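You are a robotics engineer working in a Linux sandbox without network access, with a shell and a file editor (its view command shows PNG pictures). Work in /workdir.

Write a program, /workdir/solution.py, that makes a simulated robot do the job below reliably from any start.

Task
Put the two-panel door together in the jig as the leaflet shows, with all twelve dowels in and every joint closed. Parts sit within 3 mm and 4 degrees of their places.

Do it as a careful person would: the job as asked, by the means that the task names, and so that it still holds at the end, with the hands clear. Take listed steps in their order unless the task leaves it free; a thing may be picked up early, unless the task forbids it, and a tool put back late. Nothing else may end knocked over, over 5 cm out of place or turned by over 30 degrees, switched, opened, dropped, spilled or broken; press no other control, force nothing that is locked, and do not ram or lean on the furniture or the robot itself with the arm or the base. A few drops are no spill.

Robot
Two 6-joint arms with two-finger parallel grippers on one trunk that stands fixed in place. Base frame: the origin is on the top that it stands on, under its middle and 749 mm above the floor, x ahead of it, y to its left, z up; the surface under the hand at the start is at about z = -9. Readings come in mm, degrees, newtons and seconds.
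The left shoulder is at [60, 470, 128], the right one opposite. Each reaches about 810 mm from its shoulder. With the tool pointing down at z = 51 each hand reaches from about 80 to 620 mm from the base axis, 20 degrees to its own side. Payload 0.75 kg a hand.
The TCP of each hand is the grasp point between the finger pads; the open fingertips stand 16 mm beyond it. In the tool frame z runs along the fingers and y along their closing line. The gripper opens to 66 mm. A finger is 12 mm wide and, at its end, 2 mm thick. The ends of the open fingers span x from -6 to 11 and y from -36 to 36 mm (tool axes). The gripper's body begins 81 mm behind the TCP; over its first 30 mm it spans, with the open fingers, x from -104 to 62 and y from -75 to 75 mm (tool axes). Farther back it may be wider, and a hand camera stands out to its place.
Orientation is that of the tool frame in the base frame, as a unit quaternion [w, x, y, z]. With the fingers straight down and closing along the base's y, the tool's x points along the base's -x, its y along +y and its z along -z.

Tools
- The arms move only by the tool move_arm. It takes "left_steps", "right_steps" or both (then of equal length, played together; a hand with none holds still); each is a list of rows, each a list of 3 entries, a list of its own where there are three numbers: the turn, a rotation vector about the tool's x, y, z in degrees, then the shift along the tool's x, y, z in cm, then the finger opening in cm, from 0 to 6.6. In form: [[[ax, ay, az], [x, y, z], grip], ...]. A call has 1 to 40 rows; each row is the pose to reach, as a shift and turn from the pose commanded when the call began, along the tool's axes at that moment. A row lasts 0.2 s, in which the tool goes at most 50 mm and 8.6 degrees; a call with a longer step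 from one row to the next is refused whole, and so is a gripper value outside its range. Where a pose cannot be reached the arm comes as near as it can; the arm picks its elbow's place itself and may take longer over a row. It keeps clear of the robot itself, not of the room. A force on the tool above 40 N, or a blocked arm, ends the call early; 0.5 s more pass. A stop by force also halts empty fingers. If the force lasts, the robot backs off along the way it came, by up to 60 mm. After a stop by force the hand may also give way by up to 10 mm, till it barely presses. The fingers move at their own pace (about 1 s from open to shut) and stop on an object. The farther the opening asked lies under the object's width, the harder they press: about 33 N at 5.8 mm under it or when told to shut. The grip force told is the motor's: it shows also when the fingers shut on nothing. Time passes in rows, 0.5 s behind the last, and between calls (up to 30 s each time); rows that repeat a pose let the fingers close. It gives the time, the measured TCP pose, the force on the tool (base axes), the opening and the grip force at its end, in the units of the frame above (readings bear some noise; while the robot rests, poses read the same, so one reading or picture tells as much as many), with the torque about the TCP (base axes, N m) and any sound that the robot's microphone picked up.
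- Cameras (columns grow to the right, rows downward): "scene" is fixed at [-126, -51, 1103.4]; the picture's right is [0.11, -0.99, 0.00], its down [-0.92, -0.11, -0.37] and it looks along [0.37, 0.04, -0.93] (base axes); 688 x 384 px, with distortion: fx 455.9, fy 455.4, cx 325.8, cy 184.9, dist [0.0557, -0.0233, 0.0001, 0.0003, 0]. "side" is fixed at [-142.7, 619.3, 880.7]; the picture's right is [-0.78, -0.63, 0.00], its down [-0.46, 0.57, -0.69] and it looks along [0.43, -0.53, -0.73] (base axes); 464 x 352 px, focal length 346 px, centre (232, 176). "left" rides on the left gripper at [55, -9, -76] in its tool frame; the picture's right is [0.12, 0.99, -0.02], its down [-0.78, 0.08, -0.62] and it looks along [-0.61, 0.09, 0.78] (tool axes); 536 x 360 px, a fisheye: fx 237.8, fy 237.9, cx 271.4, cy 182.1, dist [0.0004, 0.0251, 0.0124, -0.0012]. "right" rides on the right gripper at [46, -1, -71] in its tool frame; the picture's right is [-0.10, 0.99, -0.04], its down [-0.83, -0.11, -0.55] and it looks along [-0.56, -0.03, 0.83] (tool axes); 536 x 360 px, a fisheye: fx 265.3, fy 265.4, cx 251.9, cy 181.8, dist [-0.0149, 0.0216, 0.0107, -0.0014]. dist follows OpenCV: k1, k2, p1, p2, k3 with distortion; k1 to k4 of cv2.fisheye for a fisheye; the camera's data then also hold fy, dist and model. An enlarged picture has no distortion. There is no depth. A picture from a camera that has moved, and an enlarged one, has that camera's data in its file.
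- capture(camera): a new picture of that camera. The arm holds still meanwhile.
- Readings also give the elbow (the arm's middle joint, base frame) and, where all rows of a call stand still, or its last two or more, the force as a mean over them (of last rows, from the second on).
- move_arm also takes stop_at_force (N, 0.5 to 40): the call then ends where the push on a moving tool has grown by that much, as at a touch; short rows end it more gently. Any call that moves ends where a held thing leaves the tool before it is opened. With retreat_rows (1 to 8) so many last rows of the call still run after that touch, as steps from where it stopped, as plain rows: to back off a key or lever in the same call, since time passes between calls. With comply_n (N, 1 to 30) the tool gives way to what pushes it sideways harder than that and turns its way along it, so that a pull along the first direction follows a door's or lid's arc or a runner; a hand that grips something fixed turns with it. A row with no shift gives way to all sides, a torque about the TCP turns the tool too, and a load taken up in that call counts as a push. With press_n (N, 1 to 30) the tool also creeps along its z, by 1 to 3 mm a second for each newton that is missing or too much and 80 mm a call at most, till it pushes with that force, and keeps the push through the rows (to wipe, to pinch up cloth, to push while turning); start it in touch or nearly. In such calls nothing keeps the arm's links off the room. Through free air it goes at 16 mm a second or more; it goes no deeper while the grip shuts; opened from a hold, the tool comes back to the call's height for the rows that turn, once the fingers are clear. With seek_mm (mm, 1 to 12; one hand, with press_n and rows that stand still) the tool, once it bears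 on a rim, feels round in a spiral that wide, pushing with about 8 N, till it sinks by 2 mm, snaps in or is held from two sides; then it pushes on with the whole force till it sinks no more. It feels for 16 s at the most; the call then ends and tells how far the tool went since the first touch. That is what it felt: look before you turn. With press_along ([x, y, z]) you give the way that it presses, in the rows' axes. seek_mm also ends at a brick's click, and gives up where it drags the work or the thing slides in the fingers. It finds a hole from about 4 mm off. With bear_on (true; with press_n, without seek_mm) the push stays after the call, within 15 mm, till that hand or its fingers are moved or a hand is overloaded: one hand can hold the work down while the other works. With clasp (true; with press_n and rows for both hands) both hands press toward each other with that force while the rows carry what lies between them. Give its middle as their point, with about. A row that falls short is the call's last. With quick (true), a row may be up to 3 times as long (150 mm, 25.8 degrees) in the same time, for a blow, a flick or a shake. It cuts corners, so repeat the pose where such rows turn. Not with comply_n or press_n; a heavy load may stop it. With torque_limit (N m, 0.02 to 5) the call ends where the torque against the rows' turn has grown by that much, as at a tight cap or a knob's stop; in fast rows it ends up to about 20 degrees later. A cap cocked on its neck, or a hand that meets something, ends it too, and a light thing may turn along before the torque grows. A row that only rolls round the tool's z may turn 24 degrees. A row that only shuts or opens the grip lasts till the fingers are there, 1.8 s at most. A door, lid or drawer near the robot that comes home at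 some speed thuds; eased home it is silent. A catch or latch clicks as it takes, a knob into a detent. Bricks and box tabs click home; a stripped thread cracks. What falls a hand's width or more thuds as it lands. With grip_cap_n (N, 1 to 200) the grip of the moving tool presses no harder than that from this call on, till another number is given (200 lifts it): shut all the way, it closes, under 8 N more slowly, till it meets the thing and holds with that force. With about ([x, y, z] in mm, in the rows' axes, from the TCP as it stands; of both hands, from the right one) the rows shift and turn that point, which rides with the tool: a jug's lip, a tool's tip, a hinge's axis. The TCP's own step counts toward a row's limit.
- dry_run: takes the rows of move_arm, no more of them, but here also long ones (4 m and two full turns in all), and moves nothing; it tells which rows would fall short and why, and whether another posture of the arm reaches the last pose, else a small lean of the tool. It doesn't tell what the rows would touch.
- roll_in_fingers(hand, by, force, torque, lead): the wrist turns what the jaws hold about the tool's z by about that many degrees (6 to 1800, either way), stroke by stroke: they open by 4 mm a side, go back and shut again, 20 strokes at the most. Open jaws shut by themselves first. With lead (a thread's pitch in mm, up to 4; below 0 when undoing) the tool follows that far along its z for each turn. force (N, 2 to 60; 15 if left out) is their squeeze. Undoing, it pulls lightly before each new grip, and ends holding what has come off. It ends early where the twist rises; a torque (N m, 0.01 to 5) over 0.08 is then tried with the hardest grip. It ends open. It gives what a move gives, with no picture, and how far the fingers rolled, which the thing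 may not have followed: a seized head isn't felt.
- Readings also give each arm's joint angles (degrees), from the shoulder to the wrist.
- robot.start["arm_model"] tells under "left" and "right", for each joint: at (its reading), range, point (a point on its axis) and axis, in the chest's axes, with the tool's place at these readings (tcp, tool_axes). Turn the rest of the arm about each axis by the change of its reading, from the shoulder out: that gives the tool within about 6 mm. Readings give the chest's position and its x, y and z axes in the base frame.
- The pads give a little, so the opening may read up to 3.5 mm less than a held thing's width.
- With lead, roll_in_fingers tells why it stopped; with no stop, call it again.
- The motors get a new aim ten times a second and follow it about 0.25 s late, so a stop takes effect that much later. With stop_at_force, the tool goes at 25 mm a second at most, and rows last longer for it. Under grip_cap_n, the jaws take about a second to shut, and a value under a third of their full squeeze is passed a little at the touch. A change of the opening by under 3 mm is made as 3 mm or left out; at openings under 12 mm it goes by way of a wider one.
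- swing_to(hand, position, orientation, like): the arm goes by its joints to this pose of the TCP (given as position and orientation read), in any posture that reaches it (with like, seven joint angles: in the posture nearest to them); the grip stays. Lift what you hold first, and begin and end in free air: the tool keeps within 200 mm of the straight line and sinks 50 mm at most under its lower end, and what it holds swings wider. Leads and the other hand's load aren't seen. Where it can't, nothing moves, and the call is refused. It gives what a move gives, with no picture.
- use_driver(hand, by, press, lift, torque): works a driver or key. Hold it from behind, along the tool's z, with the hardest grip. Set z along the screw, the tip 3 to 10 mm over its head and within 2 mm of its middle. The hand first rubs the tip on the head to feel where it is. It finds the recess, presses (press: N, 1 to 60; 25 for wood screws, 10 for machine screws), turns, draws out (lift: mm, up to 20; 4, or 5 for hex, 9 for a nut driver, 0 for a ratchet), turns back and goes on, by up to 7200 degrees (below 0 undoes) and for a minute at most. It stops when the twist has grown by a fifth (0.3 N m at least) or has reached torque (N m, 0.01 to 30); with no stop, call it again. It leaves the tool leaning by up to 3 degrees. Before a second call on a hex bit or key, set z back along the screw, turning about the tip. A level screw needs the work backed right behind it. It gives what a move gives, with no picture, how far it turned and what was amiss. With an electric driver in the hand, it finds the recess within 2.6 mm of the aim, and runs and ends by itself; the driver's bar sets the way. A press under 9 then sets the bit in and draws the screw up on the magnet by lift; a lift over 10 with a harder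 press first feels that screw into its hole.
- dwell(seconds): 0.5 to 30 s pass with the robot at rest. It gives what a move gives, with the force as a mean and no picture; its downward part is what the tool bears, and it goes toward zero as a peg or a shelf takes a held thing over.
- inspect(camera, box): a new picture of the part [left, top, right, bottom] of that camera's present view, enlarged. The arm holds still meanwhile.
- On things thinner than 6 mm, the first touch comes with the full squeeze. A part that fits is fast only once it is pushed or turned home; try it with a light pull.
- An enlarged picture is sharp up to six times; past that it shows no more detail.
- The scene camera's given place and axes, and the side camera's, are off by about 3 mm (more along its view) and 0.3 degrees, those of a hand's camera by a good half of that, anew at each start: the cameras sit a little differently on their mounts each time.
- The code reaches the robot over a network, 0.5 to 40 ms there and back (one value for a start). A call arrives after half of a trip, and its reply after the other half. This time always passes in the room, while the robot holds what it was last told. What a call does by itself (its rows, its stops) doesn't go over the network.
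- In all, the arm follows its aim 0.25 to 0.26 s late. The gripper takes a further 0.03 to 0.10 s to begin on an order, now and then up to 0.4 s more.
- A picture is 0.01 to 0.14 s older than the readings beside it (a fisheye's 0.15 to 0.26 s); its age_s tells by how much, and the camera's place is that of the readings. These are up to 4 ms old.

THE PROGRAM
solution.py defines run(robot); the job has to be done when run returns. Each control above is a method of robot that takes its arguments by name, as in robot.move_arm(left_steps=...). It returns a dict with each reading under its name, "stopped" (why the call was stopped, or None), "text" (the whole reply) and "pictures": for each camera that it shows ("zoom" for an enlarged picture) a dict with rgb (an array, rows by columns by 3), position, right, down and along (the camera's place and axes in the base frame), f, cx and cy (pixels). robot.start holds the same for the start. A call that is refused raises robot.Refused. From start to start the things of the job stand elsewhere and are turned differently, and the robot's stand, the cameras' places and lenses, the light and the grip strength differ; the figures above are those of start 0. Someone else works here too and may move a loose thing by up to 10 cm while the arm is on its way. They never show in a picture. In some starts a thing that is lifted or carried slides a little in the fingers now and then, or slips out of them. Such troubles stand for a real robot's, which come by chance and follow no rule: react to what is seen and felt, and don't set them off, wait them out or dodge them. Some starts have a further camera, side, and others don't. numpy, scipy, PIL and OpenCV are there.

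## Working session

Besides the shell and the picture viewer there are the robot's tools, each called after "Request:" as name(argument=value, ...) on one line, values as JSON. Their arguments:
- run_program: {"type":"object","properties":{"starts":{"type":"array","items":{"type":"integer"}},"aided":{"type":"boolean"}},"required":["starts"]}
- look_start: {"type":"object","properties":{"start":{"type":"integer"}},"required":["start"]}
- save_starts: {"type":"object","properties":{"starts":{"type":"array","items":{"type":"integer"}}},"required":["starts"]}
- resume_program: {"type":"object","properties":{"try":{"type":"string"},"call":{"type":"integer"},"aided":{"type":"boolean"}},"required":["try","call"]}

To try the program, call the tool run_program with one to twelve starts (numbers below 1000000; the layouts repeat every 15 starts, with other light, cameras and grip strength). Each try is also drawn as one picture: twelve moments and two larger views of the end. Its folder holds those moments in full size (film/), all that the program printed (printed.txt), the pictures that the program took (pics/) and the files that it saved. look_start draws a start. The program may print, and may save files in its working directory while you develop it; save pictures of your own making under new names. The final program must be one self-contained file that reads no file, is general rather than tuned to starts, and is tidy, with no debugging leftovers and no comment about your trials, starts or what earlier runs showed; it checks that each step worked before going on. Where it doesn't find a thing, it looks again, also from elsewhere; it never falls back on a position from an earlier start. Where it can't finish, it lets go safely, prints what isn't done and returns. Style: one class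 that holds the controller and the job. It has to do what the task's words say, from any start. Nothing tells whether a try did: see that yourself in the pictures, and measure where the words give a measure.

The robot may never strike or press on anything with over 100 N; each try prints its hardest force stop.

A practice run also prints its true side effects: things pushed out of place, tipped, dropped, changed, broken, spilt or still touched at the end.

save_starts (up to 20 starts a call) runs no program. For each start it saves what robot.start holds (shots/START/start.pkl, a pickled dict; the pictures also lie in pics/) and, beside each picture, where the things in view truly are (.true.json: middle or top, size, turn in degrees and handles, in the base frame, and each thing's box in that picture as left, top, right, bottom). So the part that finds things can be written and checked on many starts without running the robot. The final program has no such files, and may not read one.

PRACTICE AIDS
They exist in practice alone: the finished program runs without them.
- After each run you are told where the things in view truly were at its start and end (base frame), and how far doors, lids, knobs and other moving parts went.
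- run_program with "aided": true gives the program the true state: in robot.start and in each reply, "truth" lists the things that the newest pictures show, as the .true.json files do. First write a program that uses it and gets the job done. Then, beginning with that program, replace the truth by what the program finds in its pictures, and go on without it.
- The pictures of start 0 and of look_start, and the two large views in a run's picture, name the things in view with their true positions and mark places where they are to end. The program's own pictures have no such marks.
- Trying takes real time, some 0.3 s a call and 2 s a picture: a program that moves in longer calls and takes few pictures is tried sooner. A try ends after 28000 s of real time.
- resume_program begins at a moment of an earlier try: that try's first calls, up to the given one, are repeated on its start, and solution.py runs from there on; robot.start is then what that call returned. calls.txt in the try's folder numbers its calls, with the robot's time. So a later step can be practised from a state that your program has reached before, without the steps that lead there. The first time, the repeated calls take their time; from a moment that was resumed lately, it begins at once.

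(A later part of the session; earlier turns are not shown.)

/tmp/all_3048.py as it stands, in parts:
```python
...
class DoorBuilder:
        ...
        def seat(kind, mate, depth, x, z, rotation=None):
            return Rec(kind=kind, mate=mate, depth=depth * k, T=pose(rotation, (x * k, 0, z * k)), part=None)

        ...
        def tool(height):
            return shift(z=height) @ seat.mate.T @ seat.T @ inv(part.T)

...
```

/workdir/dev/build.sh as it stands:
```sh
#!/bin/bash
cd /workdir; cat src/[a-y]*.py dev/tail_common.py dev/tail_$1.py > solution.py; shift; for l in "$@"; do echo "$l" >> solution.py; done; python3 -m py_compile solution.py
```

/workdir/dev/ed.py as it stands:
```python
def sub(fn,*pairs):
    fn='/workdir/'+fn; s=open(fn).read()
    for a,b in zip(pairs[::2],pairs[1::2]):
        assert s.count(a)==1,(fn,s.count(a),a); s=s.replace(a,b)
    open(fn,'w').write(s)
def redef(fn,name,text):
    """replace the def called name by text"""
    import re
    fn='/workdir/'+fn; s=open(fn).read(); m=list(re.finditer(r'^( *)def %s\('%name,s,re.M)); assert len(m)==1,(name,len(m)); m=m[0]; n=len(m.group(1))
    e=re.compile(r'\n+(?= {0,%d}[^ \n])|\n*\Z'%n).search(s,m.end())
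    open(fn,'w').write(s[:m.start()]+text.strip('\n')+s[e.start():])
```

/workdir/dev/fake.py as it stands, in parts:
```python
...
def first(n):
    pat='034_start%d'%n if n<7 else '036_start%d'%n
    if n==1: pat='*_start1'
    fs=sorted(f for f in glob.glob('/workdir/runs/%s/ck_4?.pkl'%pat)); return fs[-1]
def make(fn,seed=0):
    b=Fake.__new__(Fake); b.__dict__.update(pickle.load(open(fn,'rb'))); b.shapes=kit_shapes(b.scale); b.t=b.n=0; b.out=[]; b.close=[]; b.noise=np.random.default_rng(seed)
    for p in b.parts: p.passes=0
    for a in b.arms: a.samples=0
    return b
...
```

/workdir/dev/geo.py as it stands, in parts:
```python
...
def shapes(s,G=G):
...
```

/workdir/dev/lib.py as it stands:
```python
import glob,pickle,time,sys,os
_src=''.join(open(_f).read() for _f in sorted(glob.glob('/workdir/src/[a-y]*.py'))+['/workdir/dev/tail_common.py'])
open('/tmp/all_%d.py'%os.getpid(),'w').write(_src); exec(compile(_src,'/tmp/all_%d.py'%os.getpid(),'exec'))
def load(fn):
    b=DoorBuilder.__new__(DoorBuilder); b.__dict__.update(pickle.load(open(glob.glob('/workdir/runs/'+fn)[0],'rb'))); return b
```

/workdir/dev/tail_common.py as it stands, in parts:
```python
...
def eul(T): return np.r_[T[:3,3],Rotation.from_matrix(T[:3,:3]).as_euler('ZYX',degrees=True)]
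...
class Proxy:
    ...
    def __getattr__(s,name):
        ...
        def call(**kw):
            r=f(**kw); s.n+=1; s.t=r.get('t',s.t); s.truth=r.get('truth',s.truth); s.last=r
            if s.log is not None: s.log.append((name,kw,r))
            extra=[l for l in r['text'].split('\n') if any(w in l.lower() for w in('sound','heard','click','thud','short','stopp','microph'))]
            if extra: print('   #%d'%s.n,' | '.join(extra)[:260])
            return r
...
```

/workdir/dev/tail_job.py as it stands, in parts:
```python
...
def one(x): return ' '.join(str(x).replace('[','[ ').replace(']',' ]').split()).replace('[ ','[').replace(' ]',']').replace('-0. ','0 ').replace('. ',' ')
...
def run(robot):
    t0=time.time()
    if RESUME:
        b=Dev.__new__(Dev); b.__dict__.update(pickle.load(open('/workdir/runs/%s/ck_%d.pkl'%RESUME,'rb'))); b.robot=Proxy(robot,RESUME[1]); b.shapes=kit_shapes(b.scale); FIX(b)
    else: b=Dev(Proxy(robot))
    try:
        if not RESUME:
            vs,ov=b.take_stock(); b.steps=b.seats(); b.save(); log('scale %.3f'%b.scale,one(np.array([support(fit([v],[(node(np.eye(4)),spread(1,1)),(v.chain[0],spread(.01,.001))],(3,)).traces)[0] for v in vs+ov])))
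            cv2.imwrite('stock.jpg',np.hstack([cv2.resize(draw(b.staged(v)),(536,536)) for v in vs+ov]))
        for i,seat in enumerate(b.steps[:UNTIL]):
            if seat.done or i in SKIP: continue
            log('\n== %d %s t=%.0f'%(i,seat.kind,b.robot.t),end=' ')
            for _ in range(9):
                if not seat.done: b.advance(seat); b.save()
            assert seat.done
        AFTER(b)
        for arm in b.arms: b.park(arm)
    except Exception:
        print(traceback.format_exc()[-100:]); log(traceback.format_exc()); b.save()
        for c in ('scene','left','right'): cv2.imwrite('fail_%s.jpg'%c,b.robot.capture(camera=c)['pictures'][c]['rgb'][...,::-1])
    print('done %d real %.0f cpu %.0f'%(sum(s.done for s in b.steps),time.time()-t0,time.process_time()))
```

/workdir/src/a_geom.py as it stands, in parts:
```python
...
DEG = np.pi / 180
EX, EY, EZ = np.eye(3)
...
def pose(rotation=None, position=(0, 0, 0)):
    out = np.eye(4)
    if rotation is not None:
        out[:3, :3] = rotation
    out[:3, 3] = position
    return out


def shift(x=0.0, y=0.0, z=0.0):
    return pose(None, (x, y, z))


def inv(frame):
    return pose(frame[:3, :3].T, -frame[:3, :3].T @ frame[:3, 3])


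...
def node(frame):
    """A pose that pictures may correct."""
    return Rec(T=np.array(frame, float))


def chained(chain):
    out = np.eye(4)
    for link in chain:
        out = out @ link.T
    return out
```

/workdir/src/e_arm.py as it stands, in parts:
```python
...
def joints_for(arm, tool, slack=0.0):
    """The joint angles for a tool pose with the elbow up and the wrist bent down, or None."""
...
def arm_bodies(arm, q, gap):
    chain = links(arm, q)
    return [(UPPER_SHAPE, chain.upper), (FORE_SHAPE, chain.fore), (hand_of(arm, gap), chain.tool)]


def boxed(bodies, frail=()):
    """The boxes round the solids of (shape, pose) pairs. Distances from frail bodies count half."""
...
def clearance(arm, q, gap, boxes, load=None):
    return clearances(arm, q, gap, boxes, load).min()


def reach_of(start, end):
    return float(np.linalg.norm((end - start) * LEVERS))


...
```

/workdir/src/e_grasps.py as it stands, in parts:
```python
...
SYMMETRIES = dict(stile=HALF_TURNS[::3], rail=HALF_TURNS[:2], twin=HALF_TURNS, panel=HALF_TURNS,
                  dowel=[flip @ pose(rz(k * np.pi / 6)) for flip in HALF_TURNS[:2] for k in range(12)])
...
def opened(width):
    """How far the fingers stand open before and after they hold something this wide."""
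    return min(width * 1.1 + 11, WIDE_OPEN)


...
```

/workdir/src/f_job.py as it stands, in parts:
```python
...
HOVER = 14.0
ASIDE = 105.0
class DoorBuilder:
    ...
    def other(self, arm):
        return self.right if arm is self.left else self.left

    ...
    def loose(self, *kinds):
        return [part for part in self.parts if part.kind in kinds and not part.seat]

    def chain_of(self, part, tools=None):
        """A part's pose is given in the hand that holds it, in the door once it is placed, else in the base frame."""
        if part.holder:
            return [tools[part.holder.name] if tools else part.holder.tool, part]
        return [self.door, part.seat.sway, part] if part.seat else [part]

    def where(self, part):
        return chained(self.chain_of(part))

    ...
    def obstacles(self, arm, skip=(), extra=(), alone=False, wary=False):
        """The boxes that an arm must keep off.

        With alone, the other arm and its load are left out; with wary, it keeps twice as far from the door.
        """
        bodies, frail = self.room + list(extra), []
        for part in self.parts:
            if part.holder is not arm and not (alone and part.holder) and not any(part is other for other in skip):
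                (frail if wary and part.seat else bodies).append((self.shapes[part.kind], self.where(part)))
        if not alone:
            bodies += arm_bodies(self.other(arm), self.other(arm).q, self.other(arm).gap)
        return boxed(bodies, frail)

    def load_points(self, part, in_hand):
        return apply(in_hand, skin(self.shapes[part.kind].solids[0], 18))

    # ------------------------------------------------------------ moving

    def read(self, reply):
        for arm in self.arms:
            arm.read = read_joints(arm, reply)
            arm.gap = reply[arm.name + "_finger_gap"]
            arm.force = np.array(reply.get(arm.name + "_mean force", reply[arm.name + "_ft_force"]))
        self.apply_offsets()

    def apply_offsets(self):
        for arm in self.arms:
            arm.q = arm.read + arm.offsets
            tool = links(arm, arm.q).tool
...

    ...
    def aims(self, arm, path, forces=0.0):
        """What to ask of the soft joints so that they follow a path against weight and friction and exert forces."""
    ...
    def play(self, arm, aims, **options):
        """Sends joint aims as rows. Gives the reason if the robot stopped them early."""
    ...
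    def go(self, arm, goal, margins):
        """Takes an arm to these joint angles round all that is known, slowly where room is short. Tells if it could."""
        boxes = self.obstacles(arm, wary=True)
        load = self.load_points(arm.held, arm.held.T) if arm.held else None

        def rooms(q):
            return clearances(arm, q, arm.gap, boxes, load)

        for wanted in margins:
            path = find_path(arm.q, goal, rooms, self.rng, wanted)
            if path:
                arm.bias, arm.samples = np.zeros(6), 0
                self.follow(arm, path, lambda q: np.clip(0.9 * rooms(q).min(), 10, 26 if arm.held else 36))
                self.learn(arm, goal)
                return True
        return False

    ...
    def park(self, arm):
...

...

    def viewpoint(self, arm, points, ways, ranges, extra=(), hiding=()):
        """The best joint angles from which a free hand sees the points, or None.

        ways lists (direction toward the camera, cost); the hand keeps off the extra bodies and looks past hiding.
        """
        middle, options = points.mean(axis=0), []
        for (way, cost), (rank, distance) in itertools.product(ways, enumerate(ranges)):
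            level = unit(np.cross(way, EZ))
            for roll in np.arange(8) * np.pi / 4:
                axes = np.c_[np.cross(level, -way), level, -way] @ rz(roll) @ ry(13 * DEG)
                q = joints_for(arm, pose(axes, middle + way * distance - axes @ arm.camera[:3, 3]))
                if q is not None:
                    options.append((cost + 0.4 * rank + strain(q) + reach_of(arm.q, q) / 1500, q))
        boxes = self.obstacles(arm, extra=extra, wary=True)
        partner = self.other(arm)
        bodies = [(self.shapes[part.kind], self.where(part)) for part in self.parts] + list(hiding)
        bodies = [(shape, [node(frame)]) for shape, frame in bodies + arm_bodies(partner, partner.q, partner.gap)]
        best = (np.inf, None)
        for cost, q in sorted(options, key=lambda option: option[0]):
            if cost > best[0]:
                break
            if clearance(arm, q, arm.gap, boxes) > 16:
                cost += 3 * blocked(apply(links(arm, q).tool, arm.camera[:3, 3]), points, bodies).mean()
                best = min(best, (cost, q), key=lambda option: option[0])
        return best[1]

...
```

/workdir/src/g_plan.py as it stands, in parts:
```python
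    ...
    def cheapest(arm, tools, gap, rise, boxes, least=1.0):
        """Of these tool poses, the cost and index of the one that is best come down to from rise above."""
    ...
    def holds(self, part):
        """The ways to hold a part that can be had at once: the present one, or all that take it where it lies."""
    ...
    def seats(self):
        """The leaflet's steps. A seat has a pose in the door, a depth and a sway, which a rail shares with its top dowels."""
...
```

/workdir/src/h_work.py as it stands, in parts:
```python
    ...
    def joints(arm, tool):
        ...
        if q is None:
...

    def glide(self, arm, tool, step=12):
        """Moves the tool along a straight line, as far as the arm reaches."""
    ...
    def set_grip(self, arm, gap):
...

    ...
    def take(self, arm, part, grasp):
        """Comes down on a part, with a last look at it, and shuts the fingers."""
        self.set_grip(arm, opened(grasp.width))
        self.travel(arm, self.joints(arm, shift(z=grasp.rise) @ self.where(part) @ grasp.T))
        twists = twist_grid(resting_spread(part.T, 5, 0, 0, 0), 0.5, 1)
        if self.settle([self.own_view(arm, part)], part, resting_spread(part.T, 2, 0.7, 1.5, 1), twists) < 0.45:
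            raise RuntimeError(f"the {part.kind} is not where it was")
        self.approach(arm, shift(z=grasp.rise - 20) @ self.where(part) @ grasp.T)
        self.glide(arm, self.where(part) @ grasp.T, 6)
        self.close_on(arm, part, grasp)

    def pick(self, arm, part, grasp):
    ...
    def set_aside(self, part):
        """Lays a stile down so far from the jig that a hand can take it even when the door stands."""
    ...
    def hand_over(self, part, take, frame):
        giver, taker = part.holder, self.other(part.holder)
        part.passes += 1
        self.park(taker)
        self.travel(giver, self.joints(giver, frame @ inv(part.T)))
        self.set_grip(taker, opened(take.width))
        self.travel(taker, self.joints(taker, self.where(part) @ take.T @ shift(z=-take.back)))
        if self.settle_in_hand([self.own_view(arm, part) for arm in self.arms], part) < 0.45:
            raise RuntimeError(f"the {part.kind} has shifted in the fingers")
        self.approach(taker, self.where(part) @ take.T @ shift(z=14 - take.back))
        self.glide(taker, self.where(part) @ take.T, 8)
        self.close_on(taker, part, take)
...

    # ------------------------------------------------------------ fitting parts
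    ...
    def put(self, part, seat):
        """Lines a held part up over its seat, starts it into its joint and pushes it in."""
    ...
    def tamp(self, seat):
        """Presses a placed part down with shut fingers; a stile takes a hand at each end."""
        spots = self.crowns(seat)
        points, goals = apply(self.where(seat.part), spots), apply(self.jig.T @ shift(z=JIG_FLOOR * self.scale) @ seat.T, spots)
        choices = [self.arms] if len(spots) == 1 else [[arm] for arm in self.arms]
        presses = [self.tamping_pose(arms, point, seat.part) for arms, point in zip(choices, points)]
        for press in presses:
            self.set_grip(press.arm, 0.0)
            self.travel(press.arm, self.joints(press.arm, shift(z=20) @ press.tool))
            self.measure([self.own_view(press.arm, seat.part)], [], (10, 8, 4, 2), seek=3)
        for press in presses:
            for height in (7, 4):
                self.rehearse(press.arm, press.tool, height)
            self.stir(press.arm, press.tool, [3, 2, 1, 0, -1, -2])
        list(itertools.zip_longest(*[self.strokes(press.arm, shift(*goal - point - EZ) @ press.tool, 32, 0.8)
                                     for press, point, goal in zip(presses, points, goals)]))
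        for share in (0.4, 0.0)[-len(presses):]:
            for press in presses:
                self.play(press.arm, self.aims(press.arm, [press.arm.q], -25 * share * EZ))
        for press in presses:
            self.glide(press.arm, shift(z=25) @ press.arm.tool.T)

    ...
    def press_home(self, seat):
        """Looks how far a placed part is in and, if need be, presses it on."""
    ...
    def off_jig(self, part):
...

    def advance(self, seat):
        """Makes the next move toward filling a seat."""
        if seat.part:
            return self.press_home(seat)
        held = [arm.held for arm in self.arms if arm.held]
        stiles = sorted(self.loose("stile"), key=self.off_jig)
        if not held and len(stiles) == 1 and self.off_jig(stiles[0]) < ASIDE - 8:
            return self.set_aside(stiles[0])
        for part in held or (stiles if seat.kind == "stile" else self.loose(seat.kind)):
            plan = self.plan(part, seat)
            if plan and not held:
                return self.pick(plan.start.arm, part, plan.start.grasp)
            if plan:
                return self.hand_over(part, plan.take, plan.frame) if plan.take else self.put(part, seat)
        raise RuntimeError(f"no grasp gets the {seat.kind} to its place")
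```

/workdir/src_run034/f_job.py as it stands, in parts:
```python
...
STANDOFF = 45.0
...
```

```bash
cd /workdir && cat > /tmp/e.py <<'EOF'
exec(open('/workdir/dev/ed.py').read())
redef('src/f_job.py','travel','''
    def make_way(self, arm, q, margin):
        """Parks the other arm if it is idle and within the margin of where this one is going."""
        partner = self.other(arm)
        boxes = boxed(arm_bodies(partner, partner.q, partner.gap))
        if not partner.held and clearance(arm, q, arm.gap, boxes, self.load_of(arm)) < margin:
            self.park(partner)

    def travel(self, arm, goal):
        """Takes an arm to these joint angles; the other arm gives way if it must."""
        if reach_of(arm.q, goal) < 4:
            return
        arm.base = arm.footing
        self.apply_offsets()
        self.make_way(arm, goal, 20)
        if self.go(arm, goal, (20,)):
            return
        self.make_way(arm, goal, np.inf)
        if not self.go(arm, goal, (20, 13)):
            self.park(arm)
            if not self.go(arm, goal, (20, 13, 8)):
                raise RuntimeError(f"the {arm.name} arm has no free way")
''')
sub('src/f_job.py','''        boxes = self.obstacles(arm, wary=True)
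        load = self.load_points(arm.held, arm.held.T) if arm.held else None
''','''        boxes, load = self.obstacles(arm, wary=True), self.load_of(arm)
''','''    # ------------------------------------------------------------ moving
''','''    def load_of(self, arm):
        return self.load_points(arm.held, arm.held.T) if arm.held else None

    # ------------------------------------------------------------ moving
''','''        bodies, frail = self.room + list(extra), []
''','''        bodies, frail = list(self.room), list(extra)
''','with wary, it keeps twice as far from the door.','it keeps twice as far from the extra bodies and,\n        with wary, from the door.',
'''        boxes = self.obstacles(arm, extra=extra, wary=True)
        partner = self.other(arm)
        bodies = [(self.shapes[part.kind], self.where(part)) for part in self.parts] + list(hiding)
        bodies = [(shape, [node(frame)]) for shape, frame in bodies + arm_bodies(partner, partner.q, partner.gap)]
''','''        partner = arm_bodies(self.other(arm), self.other(arm).q, self.other(arm).gap)
        boxes = self.obstacles(arm, extra=list(extra) + partner, wary=True)
        bodies = [(self.shapes[part.kind], self.where(part)) for part in self.parts]
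        bodies = [(shape, [node(frame)]) for shape, frame in bodies + partner]
''','ranges, extra=(), hiding=()):','ranges, extra=()):','keeps off the extra bodies and looks past hiding.','keeps off the extra bodies.')
redef('src/h_work.py','let_go','''
    def withdraw(self, arm, part):
        """Opens the fingers and draws them off a part, back or up as there is room."""
        self.set_grip(arm, opened(arm.grasp.width))
        boxes, start = self.obstacles(arm, skip=[part]), arm.tool.T
        up, back = EZ * arm.grasp.rise, -start[:3, 2] * arm.grasp.back
        ways = [back] if part.holder else [back, up + 0.3 * back] if part.seat and part.kind != "dowel" else [0.7 * up]

        def room(way):
            path = [joints_for(arm, shift(*way * share) @ start, 7 * DEG) for share in (0.5, 1)]
            return min(-99 if q is None else min(clearance(arm, q, arm.gap, boxes), 5) for q in path)

        self.glide(arm, shift(*max(ways, key=room)) @ start, 9)

    def let_go(self, arm, seat=None):
        """Leaves the held part where it is, without strain in the arm."""
        part = arm.held
        self.play(arm, self.aims(arm, [arm.q]))
        frame = self.where(part)
        part.holder, part.seat, arm.held = None, seat, None
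        part.T = inv(chained(self.chain_of(part)[:-1])) @ frame
        self.withdraw(arm, part)
''')
sub('src/h_work.py','''        self.set_grip(giver, opened(giver.grasp.width))
        self.glide(giver, giver.tool.T @ shift(z=-giver.grasp.back))
''','''        self.withdraw(giver, part)
''','''        self.travel(arm, self.joints(arm, shift(z=grasp.rise)''','''        self.make_way(arm, self.joints(arm, self.where(part) @ grasp.T), 40)
        self.travel(arm, self.joints(arm, shift(z=grasp.rise)''','''            self.travel(press.arm, self.joints(''','''            self.make_way(press.arm, self.joints(press.arm, press.tool), 30)
            self.travel(press.arm, self.joints(''')
EOF
python3 /tmp/e.py; cp /tmp/t.py dev/fake2.py; cat > /tmp/t.py <<'EOF'
exec(open('/workdir/dev/fake.py').read().split("if __name__")[0])
for n in [0]+list(range(2,15)):
    b=make(first(n)); b.steps=b.seats(); out=[]
    for st in sorted(b.loose('stile'),key=b.off_jig):
        ly=inv(b.jig.T)@st.T; hs=b.holds(st); res=[]
        for a in (85,105):
            goal=b.jig.T@pose(np.round(ly[:3,:3]),(ly[0,3],np.copysign(a,ly[1,3]),9*b.scale))
            res.append(sum(b.cheapest(h.arm,[goal@h.grasp.T],opened(h.grasp.width),STANDOFF,b.obstacles(h.arm,skip=[st],alone=True))[0]<np.inf for h in hs))
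        out.append('%s h%d/%d g%s'%(one(ly[:3,3].round()),sum(h.grasp.cost<5 for h in hs),len(hs),one(np.array(res))))
    print(n,one(eul(b.jig.T)[:4].round()),*out,'leaf',one((inv(b.jig.T)@b.leaflet[1]@[-100,0,-150,1])[:2].round()))
EOF
OMP_NUM_THREADS=1 python3 /tmp/t.py
```

```text
0 [311 -29 -9 86.] [-35 -56 8.] h0/53 g[45 39] [23 67 9.] h161/254 g[254 253] leaf [325 -221.]
2 [315 -28 -10 90.] [-29 99 9.] h167/301 g[299 301] [-16 -112 7.] h89/173 g[163 149] leaf [307 -199.]
3 [289 10 -4 88.] [-26 83 9.] h172/311 g[307 305] [-2 -90 9.] h125/228 g[228 194] leaf [393 -199.]
4 [285 26 -3 87.] [-36 111 9.] h151/284 g[277 276] [25 -120 7.] h91/193 g[192 187] leaf [363 -237.]
5 [280 7 -5 85.] [-18 -102 9.] h124/217 g[217 210] [3 154 6.] h43/154 g[151 152] leaf [375 -167.]
6 [311 -33 -9 90.] [-7 87 9.] h169/290 g[283 289] [43 -95 9.] h111/213 g[212 200] leaf [297 -200.]
7 [310 -44 -3 86.] [48 80 9.] h169/296 g[295 294] [9 -113 7.] h86/172 g[166 162] leaf [321 -256.]
8 [309 -26 -7 91.] [30 -87 9.] h122/229 g[227 205] [-17 112 9.] h172/315 g[306 313] leaf [180 -266.]
9 [317 2 -5 97.] [27 -85 9.] h105/182 g[181 168] [49 135 8.] h40/145 g[133 141] leaf [276 -198.]
10 [284 52 -4 96.] [-10 -84 9.] h128/226 g[219 202] [-19 128 8.] h40/144 g[143 143] leaf [469 -222.]
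11 [277 -6 -6 88.] [47 69 9.] h95/189 g[187 179] [-40 -82 9.] h124/218 g[215 200] leaf [281 -212.]
12 [317 21 -10 97.] [15 -98 9.] h110/203 g[203 184] [-29 109 9.] h172/318 g[309 290] leaf [231 -199.]
13 [302 -4 -2 86.] [3 82 9.] h169/295 g[293 285] [-42 -92 9.] h115/203 g[201 188] leaf [294 -221.]
14 [307 -42 -2 87.] [-11 -86 9.] h119/184 g[180 162] [32 123 9.] h44/164 g[151 154] leaf [289 -190.]
```

```bash
cd /workdir && cat > /tmp/e.py <<'EOF'
exec(open('/workdir/dev/ed.py').read())
redef('src/h_work.py','advance','''
    def advance(self, seat):
        """Makes the next move toward filling a seat."""
        if seat.part:
            return self.press_home(seat)
        held = [arm.held for arm in self.arms if arm.held]
        stiles = sorted(self.loose("stile"), key=self.off_jig)
        for part in held or (stiles if seat.kind == "stile" else self.loose(seat.kind)):
            plan = self.plan(part, seat)
            cramped = [stile for stile in stiles if stile is not part and self.off_jig(stile) < ASIDE - 8]
            if plan and held:
                return self.hand_over(part, plan.take, plan.frame) if plan.take else self.put(part, seat)
            if plan and cramped and seat.kind in ("stile", "twin"):
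                return self.set_aside(cramped[0])
            if plan:
                return self.pick(plan.start.arm, part, plan.start.grasp)
        raise RuntimeError(f"no grasp gets the {seat.kind} to its place")
''')
sub('dev/tail_common.py',"            if s.log is not None:","""            for th in r.get('truth') or []:
                k=th['name']; c=np.array(th.get('centre',[0,0,0]),float); s.tr.append((s.n,k,c,th.get('yaw'),th.get('tilt')))
            if s.log is not None:""","s.t=0;","s.t=0; s.tr=[];")
sub('dev/tail_job.py',"    print('done %d real","    pickle.dump(b.robot.tr,open('truth.pkl','wb'))\n    print('done %d real")
sub('dev/fake2.py',"c.min()<3","c.min()<-1")
EOF
python3 /tmp/e.py; export OMP_NUM_THREADS=1; (python3 dev/fake2.py '[0,7,8,9,10]' > /tmp/f1.txt 2>&1 &  python3 dev/fake2.py '[11,12,13,14]' > /tmp/f2.txt 2>&1; wait); cut -c1-200 /tmp/f1.txt /tmp/f2.txt | head -50
```

```text
Still running in the background as job /tmp/bash_jobs.1000/d26f350194a8 (pid 6841).
```

```bash
cut -c1-200 /tmp/f1.txt /tmp/f2.txt | head -40; cd /workdir; dev/build.sh job
```

```text
0 t=3815 calls=1160 cpu=125 close [20, 20, 21, 23, 23, 27, 29, 30] 9
7 t=4025 calls=1157 cpu=136 close [20, 20, 20, 20, 21, 22, 23, 25] 18
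8 t=3681 calls=1149 cpu=116 close [21, 21, 21, 22, 22, 22, 22, 23] 17
9 t=3782 calls=1183 cpu=130 close [20, 20, 20, 20, 20, 21, 23, 26] 19
10 t=4015 calls=1176 cpu=118 close [20, 20, 20, 22, 24, 26, 27, 28] 19
near 7 ['put', 'push_in', 'push_in', 'let_go', 'withdraw', 'glide', 'follow', 'follow'] left -7 -11
11 7 twin pick l [0 -5 0]/[0 -10 0] | in89 s0.0 | tr10 | FAIL RuntimeError('the left arm has no free way back') ['press_home', 'tamp', 'make_way', 'park']
11 t=1529 calls=489 cpu=54 close [33] 1
12 t=3709 calls=1177 cpu=111 close [20, 21, 21, 22, 22, 26, 28, 28] 9
13 t=3895 calls=1183 cpu=128 close [20, 20, 21, 22, 23, 24, 26, 27] 13
14 t=4156 calls=1175 cpu=133 close [20, 21, 21, 22, 22, 23, 25, 26] 18
```

```bash
cd /workdir && cat > /tmp/e.py <<'EOF'
exec(open('/workdir/dev/ed.py').read())
redef('src/g_plan.py','set_down','''
    def set_down(self, arm, grasp, seat, boxes):
        """The cost of setting a part into its seat with this grasp, and the symmetry to use."""
        short = 3.0 * (seat.kind == "dowel")
        tools = [shift(z=short) @ self.door.T @ seat.T @ twin @ grasp.T for twin in SYMMETRIES[seat.kind]]
        cost, index = self.cheapest(arm, tools, opened(grasp.width), seat.depth + HOVER - short, boxes, grasp.least)
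        if seat.kind == "dowel":
            cost = 1.5 * cost + 4 * (1 + tools[index][2, 2])
        elif cost < np.inf:
            away = joints_for(arm, tools[index] @ shift(z=-grasp.back))
            cost += 8 * (away is None or clearance(arm, away, opened(grasp.width), boxes) < 22 + 3 * grasp.least)
        return cost + 2 * grasp.cost, SYMMETRIES[seat.kind][index]
''')
EOF
python3 /tmp/e.py; export OMP_NUM_THREADS=1; (python3 dev/fake.py '[11]' '[0,7,8,9,10,11,18]' > /tmp/f1.txt 2>&1 &  python3 dev/fake.py '[5]' '[7,12,13,14,15,16,17]' > /tmp/f2.txt 2>&1; wait); cut -c1-200 /tmp/f1.txt /tmp/f2.txt | head -50; dev/build.sh job
```

```text
11 0 stile set_ r [0 -5 0]/[0 -10 0] | pick l [-29 -4 0]/[3 -10 0] | pass r [29 0 -3]/[-3 0 -10] | in14 s0.0 | tl0 | tr0
11 7 twin pick l [0 -5 0]/[0 -10 0] | pass r [1 0 46]/[3 0 -10] | in15 s0.0 | tr10
11 8 rail pick l [0 -5 0]/[0 -10 0] | pass r [0 0 -44]/[0 0 10] | in0 s0.0 | tr0
11 9 rail pick l [0 -5 0]/[0 -10 0] | in90 s0.0 | tl0
11 10 panel pick r [0 0 36]/[0 0 -10] | pass l [-2 0 -54]/[-5 0 9] | in31 s0.0 | tl0
11 11 panel pick r [-1 0 37]/[-3 0 -10] | in13 s0.2 | tr0
11 18 stile pick r [29 -4 0]/[-3 -10 0] | in90 s0.0 | tl0 | tr0
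11 t=3901 calls=1190 cpu=155 close [20, 20, 21, 23, 25, 27, 32, 33] 11
5 7 twin pick l [0 -5 0]/[0 -10 0] | pass r [1 0 44]/[3 0 -10] | in15 s0.0 | tl10
5 12 dowel pick r [1 1 5]/[2 1 -10] | in19 s0.0 | pres r [2 -1 7]/[4 -2 -9] | in30 s0.0 | tl10
5 13 dowel pick r [-1 -1 5]/[-2 -1 -10] | in12 s0.0 | pres r [2 0 7]/[5 0 -9] | in30 s0.0 | tr20
5 14 dowel pick r [0 1 5]/[0 3 -10] | pass l [0 0 -4]/[0 0 10] | in0 s0.0 | pres l [-1 -1 5]/[-2 -1 -10] | in14 s0.0 | tl0
5 15 dowel pick r [-1 1 5]/[-2 1 -10] | pass l [0 0 -4]/[0 0 10] | in1 s0.0 | pres l [0 0 4]/[0 0 -10] | in0 s0.0 | tl0
5 16 dowel pick r [0 1 5]/[0 3 -10] | in18 s0.0 | pres r [1 -1 5]/[2 -1 -10] | in15 s0.0 | tr0
5 17 dowel pick r [-1 1 5]/[-1 2 -10] | in16 s0.0 | pres r [0 0 4]/[0 0 -10] | in0 s0.0 | tr0
5 t=3983 calls=1190 cpu=142 close [20, 22, 22, 23, 25, 28, 28, 30] 15
```

Request:
run_program(starts=[100,101,102,103,104,105,108,109,111,112,113,114], aided=true)

```text
start 100: the program ran to its end; ended at 763 s after 228 calls; force stops 0; side effects: pd dowel2 is still touched; picture: runs/041_start100/film.png
truly, at the start (base frame, mm): door stile middle [365.0, 50.0, 5.0], turned -82.0 degrees; door stile middle [155.0, 22.0, 4.0], turned -82.0 degrees; single-grooved rail middle [267.0, 327.0, 10.0], turned -84.0 degrees; twin-grooved rail middle [253.0, 473.0, 10.0], turned -77.0 degrees; single-grooved rail middle [252.0, 407.0, 10.0], turned -84.0 degrees; door panel middle [378.0, -286.0, 89.0], turned -85.0 degrees; door panel middle [442.0, -280.0, 89.0], turned -85.0 degrees; fluted dowel middle [236.0, -229.0, 17.0], turned -85.0 degrees; fluted dowel middle [238.0, -257.0, 17.0], turned -85.0 degrees; fluted dowel middle [241.0, -284.0, 17.0], turned -85.0 degrees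; fluted dowel middle [244.0, -312.0, 17.0], turned -85.0 degrees; fluted dowel middle [246.0, -339.0, 17.0], turned -85.0 degrees; fluted dowel middle [249.0, -367.0, 17.0], turned -85.0 degrees; fluted dowel middle [267.0, -226.0, 17.0], turned -85.0 degrees; fluted dowel middle [270.0, -254.0, 17.0], turned -85.0 degrees; fluted dowel middle [272.0, -281.0, 17.0], turned -85.0 degrees
truly, at the end (base frame, mm): door stile middle [281.0, 52.0, 23.0], turned -85.0 degrees; door stile middle [155.0, 22.0, 4.0], turned -82.0 degrees; single-grooved rail middle [267.0, 327.0, 10.0], turned -84.0 degrees; twin-grooved rail middle [253.0, 473.0, 10.0], turned -77.0 degrees; single-grooved rail middle [252.0, 407.0, 10.0], turned -84.0 degrees; door panel middle [378.0, -286.0, 89.0], turned -85.0 degrees; door panel middle [442.0, -280.0, 89.0], turned -85.0 degrees; fluted dowel middle [264.0, 224.0, 55.0], turned 5.0 degrees; fluted dowel middle [244.0, -312.0, 17.0], turned -85.0 degrees; door leaflet middle [496.0, 469.0, 119.0], turned -92.0 degrees
rror(f"the {arm.name} hand cannot reach its aim")
RuntimeError: the right hand cannot reach its aim

done 3 real 1404 cpu 93

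start 101: the program ran to its end; ended at 843 s after 272 calls; force stops 0; side effects: pd dowel2 is still touched; picture: runs/041_start101/film.png
truly, at the start (base frame, mm): door stile middle [363.0, -48.0, 3.0], turned -95.0 degrees; door stile middle [215.0, 43.0, 3.0], turned -89.0 degrees; single-grooved rail middle [299.0, 281.0, 8.0], turned -95.0 degrees; twin-grooved rail middle [293.0, 354.0, 8.0], turned -92.0 degrees; single-grooved rail middle [283.0, 414.0, 8.0], turned -91.0 degrees; door panel middle [336.0, -352.0, 92.0], turned -92.0 degrees; door panel middle [400.0, -354.0, 92.0], turned -92.0 degrees; door leaflet middle [618.0, 290.0, 137.0], turned -84.0 degrees
truly, at the end (base frame, mm): door stile middle [387.0, -48.0, 3.0], turned -92.0 degrees; door stile middle [284.0, -6.0, 22.0], turned -92.0 degrees; single-grooved rail middle [299.0, 281.0, 8.0], turned -95.0 degrees; twin-grooved rail middle [293.0, 354.0, 8.0], turned -92.0 degrees; single-grooved rail middle [283.0, 414.0, 8.0], turned -91.0 degrees; door panel middle [336.0, -352.0, 92.0], turned -92.0 degrees; door panel middle [400.0, -354.0, 92.0], turned -92.0 degrees; fluted dowel middle [284.0, 4.0, 44.0], turned -138.0 degrees; fluted dowel middle [289.0, 180.0, 78.0], turned 59.0 degrees; fluted dowel middle [201.0, -363.0, 16.0], turned -92.0 degrees; fluted dowel middle [200.0, -393.0, 16.0], turned -92.0 degrees; fluted dowel middle [199.0, -422.0, 16.0], turned -92.0 degrees; fluted dowel middle [237.0, -275.0, 16.0], turned -92.0 degrees; fluted dowel middle [236.0, -305.0, 16.0], turned -92.0 degrees; fluted dowel middle [235.0, -334.0, 16.0], turned -92.0 degrees; fluted dowel middle [234.0, -364.0, 16.0], turned -92.0 degrees
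   #265 left hand out of reach, approached as far as the arm can: row 11 (row 11: the arm would meet the other arm; short by 20.0 mm and 4.0 degrees)
   #266 left hand out of reach, approached as far as the arm can: row 1 (row 1: the arm would meet the other arm; short by 8.0 mm and 5.0 degrees)
answer
Refused: row 1 steps farther than a row can; nothing moved

done 3 real 1436 cpu 93

start 102: the simulator could not run this start; take another

start 103: the program ran to its end; ended at 2925 s after 853 calls; force stops 1, the hardest at 40 N; side effects: pd panel1 is still touched; picture: runs/041_start103/film.png
truly, at the start (base frame, mm): door stile middle [396.0, -54.0, 8.0], turned -89.0 degrees; door stile middle [225.0, 3.0, 8.0], turned -91.0 degrees; single-grooved rail middle [338.0, 351.0, 13.0], turned -98.0 degrees; twin-grooved rail middle [317.0, 272.0, 13.0], turned -97.0 degrees; single-grooved rail middle [348.0, 423.0, 13.0], turned -107.0 degrees; door panel middle [345.0, -354.0, 98.0], turned -94.0 degrees; door panel middle [408.0, -359.0, 98.0], turned -94.0 degrees; fluted dowel middle [216.0, -271.0, 21.0], turned -94.0 degrees; fluted dowel middle [213.0, -300.0, 21.0], turned -94.0 degrees; fluted dowel middle [211.0, -330.0, 21.0], turned -94.0 degrees; fluted dowel middle [209.0, -359.0, 21.0], turned -94.0 degrees; fluted dowel middle [207.0, -389.0, 21.0], turned -94.0 degrees; fluted dowel middle [205.0, -418.0, 21.0], turned -94.0 degrees; fluted dowel middle [249.0, -273.0, 21.0], turned -94.0 degrees; fluted dowel middle [247.0, -303.0, 21.0], turned -94.0 degrees; fluted dowel middle [245.0, -332.0, 21.0], turned -94.0 degrees
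truly, at the end (base frame, mm): door stile middle [407.0, -55.0, 8.0], turned -94.0 degrees; door stile middle [306.0, -6.0, 28.0], turned 86.0 degrees; single-grooved rail middle [319.0, 170.0, 137.0], turned -95.0 degrees; twin-grooved rail middle [306.0, -6.0, 137.0], turned 86.0 degrees; single-grooved rail middle [293.0, -182.0, 137.0], turned 86.0 degrees; door panel middle [345.0, -354.0, 98.0], turned -94.0 degrees; door panel middle [310.0, 80.0, 314.0], turned -94.0 degrees; fluted dowel middle [249.0, -273.0, 21.0], turned -94.0 degrees; fluted dowel middle [247.0, -303.0, 21.0], turned -94.0 degrees; fluted dowel middle [245.0, -332.0, 21.0], turned -94.0 degrees; fluted dowel middle [243.0, -362.0, 21.0], turned -94.0 degrees; fluted dowel middle [241.0, -391.0, 21.0], turned -94.0 degrees; fluted dowel middle [238.0, -421.0, 21.0], turned -94.0 degrees; door leaflet middle [635.0, 276.0, 128.0], turned -85.0 degrees
   #426 stopped in row 2 (left hand): the force on the tool passed its limit at 40 N (the readings are from after the stop); the commanded pose is now the measured one
Error(f"the {arm.name} hand cannot reach its aim")
RuntimeError: the left hand cannot reach its aim

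done 10 real 3554 cpu 221

start 104: the simulator could not run this start; take another

start 105: the program ran to its end; ended at 4325 s after 1249 calls; force stops 0; side effects: the hand isn't clear of pd stile0; picture: runs/041_start105/film.png
truly, at the start (base frame, mm): door stile middle [368.0, -67.0, -1.0], turned -94.0 degrees; door stile middle [250.0, 0.0, 0.0], turned -94.0 degrees; single-grooved rail middle [347.0, 327.0, 5.0], turned 88.0 degrees; twin-grooved rail middle [324.0, 249.0, 5.0], turned 86.0 degrees; single-grooved rail middle [357.0, 397.0, 5.0], turned -89.0 degrees; door panel middle [354.0, -377.0, 84.0], turned -94.0 degrees; door panel middle [414.0, -381.0, 84.0], turned -94.0 degrees; fluted dowel middle [223.0, -297.0, 12.0], turned -94.0 degrees; fluted dowel middle [221.0, -325.0, 12.0], turned -94.0 degrees; fluted dowel middle [219.0, -353.0, 12.0], turned -94.0 degrees; fluted dowel middle [217.0, -381.0, 12.0], turned -94.0 degrees; fluted dowel middle [213.0, -436.0, 12.0], turned -94.0 degrees; fluted dowel middle [255.0, -299.0, 12.0], turned -94.0 degrees; fluted dowel middle [253.0, -327.0, 12.0], turned -94.0 degrees; fluted dowel middle [251.0, -355.0, 12.0], turned -94.0 degrees; fluted dowel middle [249.0, -383.0, 12.0], turned -94.0 degrees
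truly, at the end (base frame, mm): door stile middle [298.0, -27.0, 225.0], turned -94.0 degrees; door stile middle [314.0, -28.0, 18.0], turned -94.0 degrees; single-grooved rail middle [294.0, -194.0, 122.0], turned 86.0 degrees; twin-grooved rail middle [306.0, -28.0, 122.0], turned -93.0 degrees; single-grooved rail middle [318.0, 139.0, 122.0], turned -95.0 degrees; door panel middle [300.0, -111.0, 121.0], turned -94.0 degrees; door panel middle [312.0, 55.0, 121.0], turned -94.0 degrees
f"the {part.kind} does not stand in its place")
RuntimeError: the stile does not stand in its place

done 18 real 5555 cpu 278

start 108: the program ran to its end; ended at 4244 s after 1235 calls; force stops 0; side effects: none; picture: runs/041_start108/film.png
truly, at the start (base frame, mm): door stile middle [378.0, 1.0, 6.0], turned -93.0 degrees; door stile middle [205.0, -15.0, 6.0], turned -91.0 degrees; single-grooved rail middle [317.0, 354.0, 11.0], turned 78.0 degrees; twin-grooved rail middle [305.0, 273.0, 11.0], turned 78.0 degrees; single-grooved rail middle [301.0, 415.0, 11.0], turned -101.0 degrees; door panel middle [337.0, -340.0, 95.0], turned -93.0 degrees; door panel middle [400.0, -343.0, 95.0], turned -93.0 degrees; fluted dowel middle [205.0, -261.0, 19.0], turned -93.0 degrees; fluted dowel middle [204.0, -290.0, 19.0], turned -93.0 degrees; fluted dowel middle [203.0, -319.0, 19.0], turned -93.0 degrees; fluted dowel middle [201.0, -349.0, 19.0], turned -93.0 degrees; fluted dowel middle [200.0, -378.0, 19.0], turned -93.0 degrees; fluted dowel middle [199.0, -408.0, 19.0], turned -93.0 degrees; fluted dowel middle [239.0, -262.0, 19.0], turned -93.0 degrees; fluted dowel middle [237.0, -291.0, 19.0], turned -93.0 degrees; fluted dowel middle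 [236.0, -321.0, 19.0], turned -93.0 degrees
truly, at the end (base frame, mm): door stile middle [289.0, 8.0, 244.0], turned -93.0 degrees; door stile middle [289.0, 8.0, 25.0], turned -93.0 degrees; single-grooved rail middle [281.0, -168.0, 134.0], turned 87.0 degrees; twin-grooved rail middle [289.0, 8.0, 134.0], turned -92.0 degrees; single-grooved rail middle [297.0, 184.0, 134.0], turned -93.0 degrees; door panel middle [285.0, -79.0, 133.0], turned -93.0 degrees; door panel middle [293.0, 96.0, 133.0], turned -93.0 degrees; fluted dowel middle [290.0, 18.0, 47.0], turned -142.0 degrees; fluted dowel middle [289.0, -2.0, 47.0], turned 71.0 degrees; fluted dowel middle [290.0, 18.0, 220.0], turned 71.0 degrees; fluted dowel middle [289.0, -2.0, 219.0], turned 13.0 degrees; fluted dowel middle [297.0, 193.0, 220.0], turned 58.0 degrees
done 19 real 5309 cpu 270

start 109: the program ran to its end; ended at 1300 s after 402 calls; force stops 0; side effects: the hand isn't clear of pd dowel3; picture: runs/041_start109/film.png
truly, at the start (base frame, mm): door stile middle [407.0, 44.0, 6.0], turned -105.0 degrees; door stile middle [174.0, -4.0, 7.0], turned -94.0 degrees; single-grooved rail middle [295.0, 379.0, 12.0], turned 83.0 degrees; twin-grooved rail middle [308.0, 313.0, 12.0], turned 84.0 degrees; single-grooved rail middle [317.0, 442.0, 12.0], turned -101.0 degrees; door panel middle [331.0, -323.0, 94.0], turned -93.0 degrees; door panel middle [393.0, -326.0, 94.0], turned -93.0 degrees; fluted dowel middle [200.0, -243.0, 20.0], turned -93.0 degrees; fluted dowel middle [199.0, -272.0, 20.0], turned -93.0 degrees; fluted dowel middle [197.0, -301.0, 20.0], turned -93.0 degrees; fluted dowel middle [195.0, -330.0, 20.0], turned -93.0 degrees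; fluted dowel middle [194.0, -358.0, 20.0], turned -93.0 degrees; fluted dowel middle [192.0, -387.0, 20.0], turned -93.0 degrees; fluted dowel middle [233.0, -245.0, 20.0], turned -93.0 degrees; fluted dowel middle [231.0, -274.0, 20.0], turned -93.0 degrees; fluted dowel middle [230.0, -302.0, 20.0], turned -93.0 degrees
truly, at the end (base frame, mm): door stile middle [407.0, 44.0, 6.0], turned -105.0 degrees; door stile middle [287.0, 26.0, 26.0], turned -93.0 degrees; single-grooved rail middle [295.0, 379.0, 12.0], turned 83.0 degrees; twin-grooved rail middle [308.0, 313.0, 12.0], turned 84.0 degrees; single-grooved rail middle [317.0, 442.0, 12.0], turned -101.0 degrees; door panel middle [331.0, -323.0, 94.0], turned -93.0 degrees; door panel middle [393.0, -326.0, 94.0], turned -93.0 degrees; fluted dowel middle [287.0, 35.0, 47.0], turned -144.0 degrees; fluted dowel middle [286.0, 16.0, 48.0], turned 40.0 degrees; fluted dowel middle [297.0, 208.0, 47.0], turned 43.0 degrees; fluted dowel middle [296.0, 188.0, 54.0], turned 36.0 degrees; fluted dowel middle [194.0, -358.0, 20.0], turned -93.0 degrees; fluted dowel middle [233.0, -245.0, 20.0], turned -93.0 degrees; door leaflet middle [641.0, 352.0, 126.0], turned -97.0 degrees
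   #380 right hand out of reach, approached as far as the arm can: row 3 (row 3: the arm can't take that pose from this posture; short by 8.0 mm and 2.0 degrees)
   #399 stopped in row 3 (right hand): the arm was blocked (upper arm on something outside); the commanded pose is now the measured one
): the arm was blocked (upper arm on something outside); the commanded pose is now the measured one

done 4 real 1899 cpu 117

start 111: the program ran to its end; ended at 1589 s after 547 calls; force stops 0; side effects: none; picture: runs/041_start111/film.png
truly, at the start (base frame, mm): door stile middle [406.0, 9.0, 0.0], turned -84.0 degrees; door stile middle [225.0, -41.0, 0.0], turned -96.0 degrees; single-grooved rail middle [316.0, 399.0, 5.0], turned 101.0 degrees; twin-grooved rail middle [319.0, 263.0, 5.0], turned -93.0 degrees; single-grooved rail middle [308.0, 328.0, 5.0], turned 92.0 degrees; door panel middle [375.0, -379.0, 89.0], turned -90.0 degrees; door panel middle [443.0, -379.0, 89.0], turned -90.0 degrees; fluted dowel middle [240.0, -305.0, 13.0], turned -90.0 degrees; fluted dowel middle [240.0, -335.0, 13.0], turned -90.0 degrees; fluted dowel middle [240.0, -364.0, 13.0], turned -90.0 degrees; fluted dowel middle [239.0, -393.0, 13.0], turned -90.0 degrees; fluted dowel middle [239.0, -423.0, 13.0], turned -90.0 degrees; fluted dowel middle [239.0, -452.0, 13.0], turned -90.0 degrees; fluted dowel middle [273.0, -305.0, 13.0], turned -90.0 degrees; fluted dowel middle [273.0, -335.0, 13.0], turned -90.0 degrees; fluted dowel middle [273.0, -364.0, 13.0], turned -90.0 degrees
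truly, at the end (base frame, mm): door stile middle [416.0, 9.0, 0.0], turned -90.0 degrees; door stile middle [311.0, -33.0, 19.0], turned -90.0 degrees; single-grooved rail middle [316.0, 399.0, 5.0], turned 101.0 degrees; twin-grooved rail middle [319.0, 263.0, 5.0], turned -93.0 degrees; single-grooved rail middle [308.0, 328.0, 5.0], turned 92.0 degrees; door panel middle [375.0, -379.0, 89.0], turned -90.0 degrees; door panel middle [443.0, -379.0, 89.0], turned -90.0 degrees; fluted dowel middle [311.0, -24.0, 40.0], turned -140.0 degrees; fluted dowel middle [311.0, -43.0, 40.0], turned -50.0 degrees; fluted dowel middle [311.0, 152.0, 44.0], turned 73.0 degrees; fluted dowel middle [239.0, -393.0, 13.0], turned -90.0 degrees; fluted dowel middle [239.0, -423.0, 13.0], turned -90.0 degrees; fluted dowel middle [239.0, -452.0, 13.0], turned -90.0 degrees; fluted dowel middle [273.0, -305.0, 13.0], turned -90.0 degrees; fluted dowel middle [273.0, -335.0, 13.0], turned -90.0 degrees; fluted dowel middle [273.0, -364.0, 13.0], turned -90.0 degrees
   #333 left hand out of reach, approached as far as the arm can: row 39 (row 39: the arm would meet the robot's body; short by 11.0 mm and 4.0 degrees)
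):
  File "solution.py", line 2001, in run
    assert seat.done
           ^^^^^^^^^
AssertionError

done 3 real 2012 cpu 129

start 112: the program ran to its end; ended at 4769 s after 1375 calls; force stops 0; side effects: none; picture: runs/041_start112/film.png
truly, at the start (base frame, mm): door stile middle [423.0, -42.0, 7.0], turned -78.0 degrees; door stile middle [233.0, 10.0, 8.0], turned -89.0 degrees; single-grooved rail middle [324.0, 247.0, 13.0], turned -87.0 degrees; twin-grooved rail middle [325.0, 312.0, 13.0], turned -93.0 degrees; single-grooved rail middle [331.0, 396.0, 13.0], turned -103.0 degrees; door panel middle [352.0, -393.0, 93.0], turned -94.0 degrees; door panel middle [412.0, -397.0, 93.0], turned -94.0 degrees; fluted dowel middle [218.0, -370.0, 20.0], turned -94.0 degrees; fluted dowel middle [216.0, -398.0, 20.0], turned -94.0 degrees; fluted dowel middle [214.0, -426.0, 20.0], turned -94.0 degrees; fluted dowel middle [212.0, -454.0, 20.0], turned -94.0 degrees; fluted dowel middle [248.0, -400.0, 20.0], turned -94.0 degrees; fluted dowel middle [246.0, -428.0, 20.0], turned -94.0 degrees; fluted dowel middle [244.0, -456.0, 20.0], turned -94.0 degrees; door leaflet middle [683.0, 291.0, 123.0], turned -95.0 degrees
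truly, at the end (base frame, mm): door stile middle [309.0, -44.0, 234.0], turned -94.0 degrees; door stile middle [310.0, -44.0, 26.0], turned -94.0 degrees; single-grooved rail middle [299.0, -212.0, 130.0], turned 87.0 degrees; twin-grooved rail middle [310.0, -44.0, 130.0], turned -94.0 degrees; single-grooved rail middle [321.0, 124.0, 130.0], turned -94.0 degrees; door panel middle [304.0, -128.0, 129.0], turned -94.0 degrees; door panel middle [315.0, 40.0, 129.0], turned -94.0 degrees
   #1374 right hand out of reach, approached as far as the arm can: row 32 (row 32: the arm can't take that pose from this posture; short by 14.0 mm and 5.0 degrees)
done 19 real 5760 cpu 297

start 113: the program ran to its end; ended at 4050 s after 1235 calls; force stops 1, the hardest at 40 N; side effects: none; picture: runs/041_start113/film.png
truly, at the start (base frame, mm): door stile middle [401.0, 5.0, 3.0], turned -93.0 degrees; door stile middle [203.0, -44.0, 3.0], turned -88.0 degrees; single-grooved rail middle [297.0, 332.0, 8.0], turned 82.0 degrees; twin-grooved rail middle [299.0, 244.0, 8.0], turned 89.0 degrees; single-grooved rail middle [309.0, 395.0, 8.0], turned -94.0 degrees; door panel middle [383.0, -370.0, 91.0], turned -89.0 degrees; door panel middle [445.0, -369.0, 91.0], turned -89.0 degrees; fluted dowel middle [247.0, -300.0, 16.0], turned -89.0 degrees; fluted dowel middle [247.0, -329.0, 16.0], turned -89.0 degrees; fluted dowel middle [248.0, -358.0, 16.0], turned -89.0 degrees; fluted dowel middle [248.0, -386.0, 16.0], turned -89.0 degrees; fluted dowel middle [249.0, -415.0, 16.0], turned -89.0 degrees; fluted dowel middle [249.0, -444.0, 16.0], turned -89.0 degrees; fluted dowel middle [280.0, -299.0, 16.0], turned -89.0 degrees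; fluted dowel middle [280.0, -328.0, 16.0], turned -89.0 degrees; fluted dowel middle [280.0, -357.0, 16.0], turned -89.0 degrees
truly, at the end (base frame, mm): door stile middle [314.0, -26.0, 22.0], turned -89.0 degrees; door stile middle [314.0, -26.0, 236.0], turned -89.0 degrees; single-grooved rail middle [317.0, -199.0, 129.0], turned 92.0 degrees; twin-grooved rail middle [314.0, -26.0, 129.0], turned -89.0 degrees; single-grooved rail middle [311.0, 147.0, 129.0], turned -88.0 degrees; door panel middle [315.0, -112.0, 128.0], turned 91.0 degrees; door panel middle [313.0, 60.0, 128.0], turned -89.0 degrees; fluted dowel middle [314.0, -17.0, 43.0], turned -139.0 degrees; fluted dowel middle [314.0, -36.0, 44.0], turned -76.0 degrees; fluted dowel middle [311.0, 156.0, 43.0], turned 14.0 degrees; fluted dowel middle [311.0, 137.0, 43.0], turned 74.0 degrees; fluted dowel middle [314.0, -17.0, 213.0], turned -120.0 degrees; fluted dowel middle [315.0, -36.0, 213.0], turned -135.0 degrees; fluted dowel middle [311.0, 156.0, 213.0], turned 14.0 degrees; fluted dowel middle [312.0, 137.0, 213.0], turned 42.0 degrees; fluted dowel middle [317.0, -190.0, 213.0], turned -80.0 degrees
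   #1143 stopped in row 2 (right hand): the force on the tool passed its limit at 40 N (the readings are from after the stop); the commanded pose is now the measured one
done 19 real 5282 cpu 266

start 114: the simulator could not run this start; take another
```

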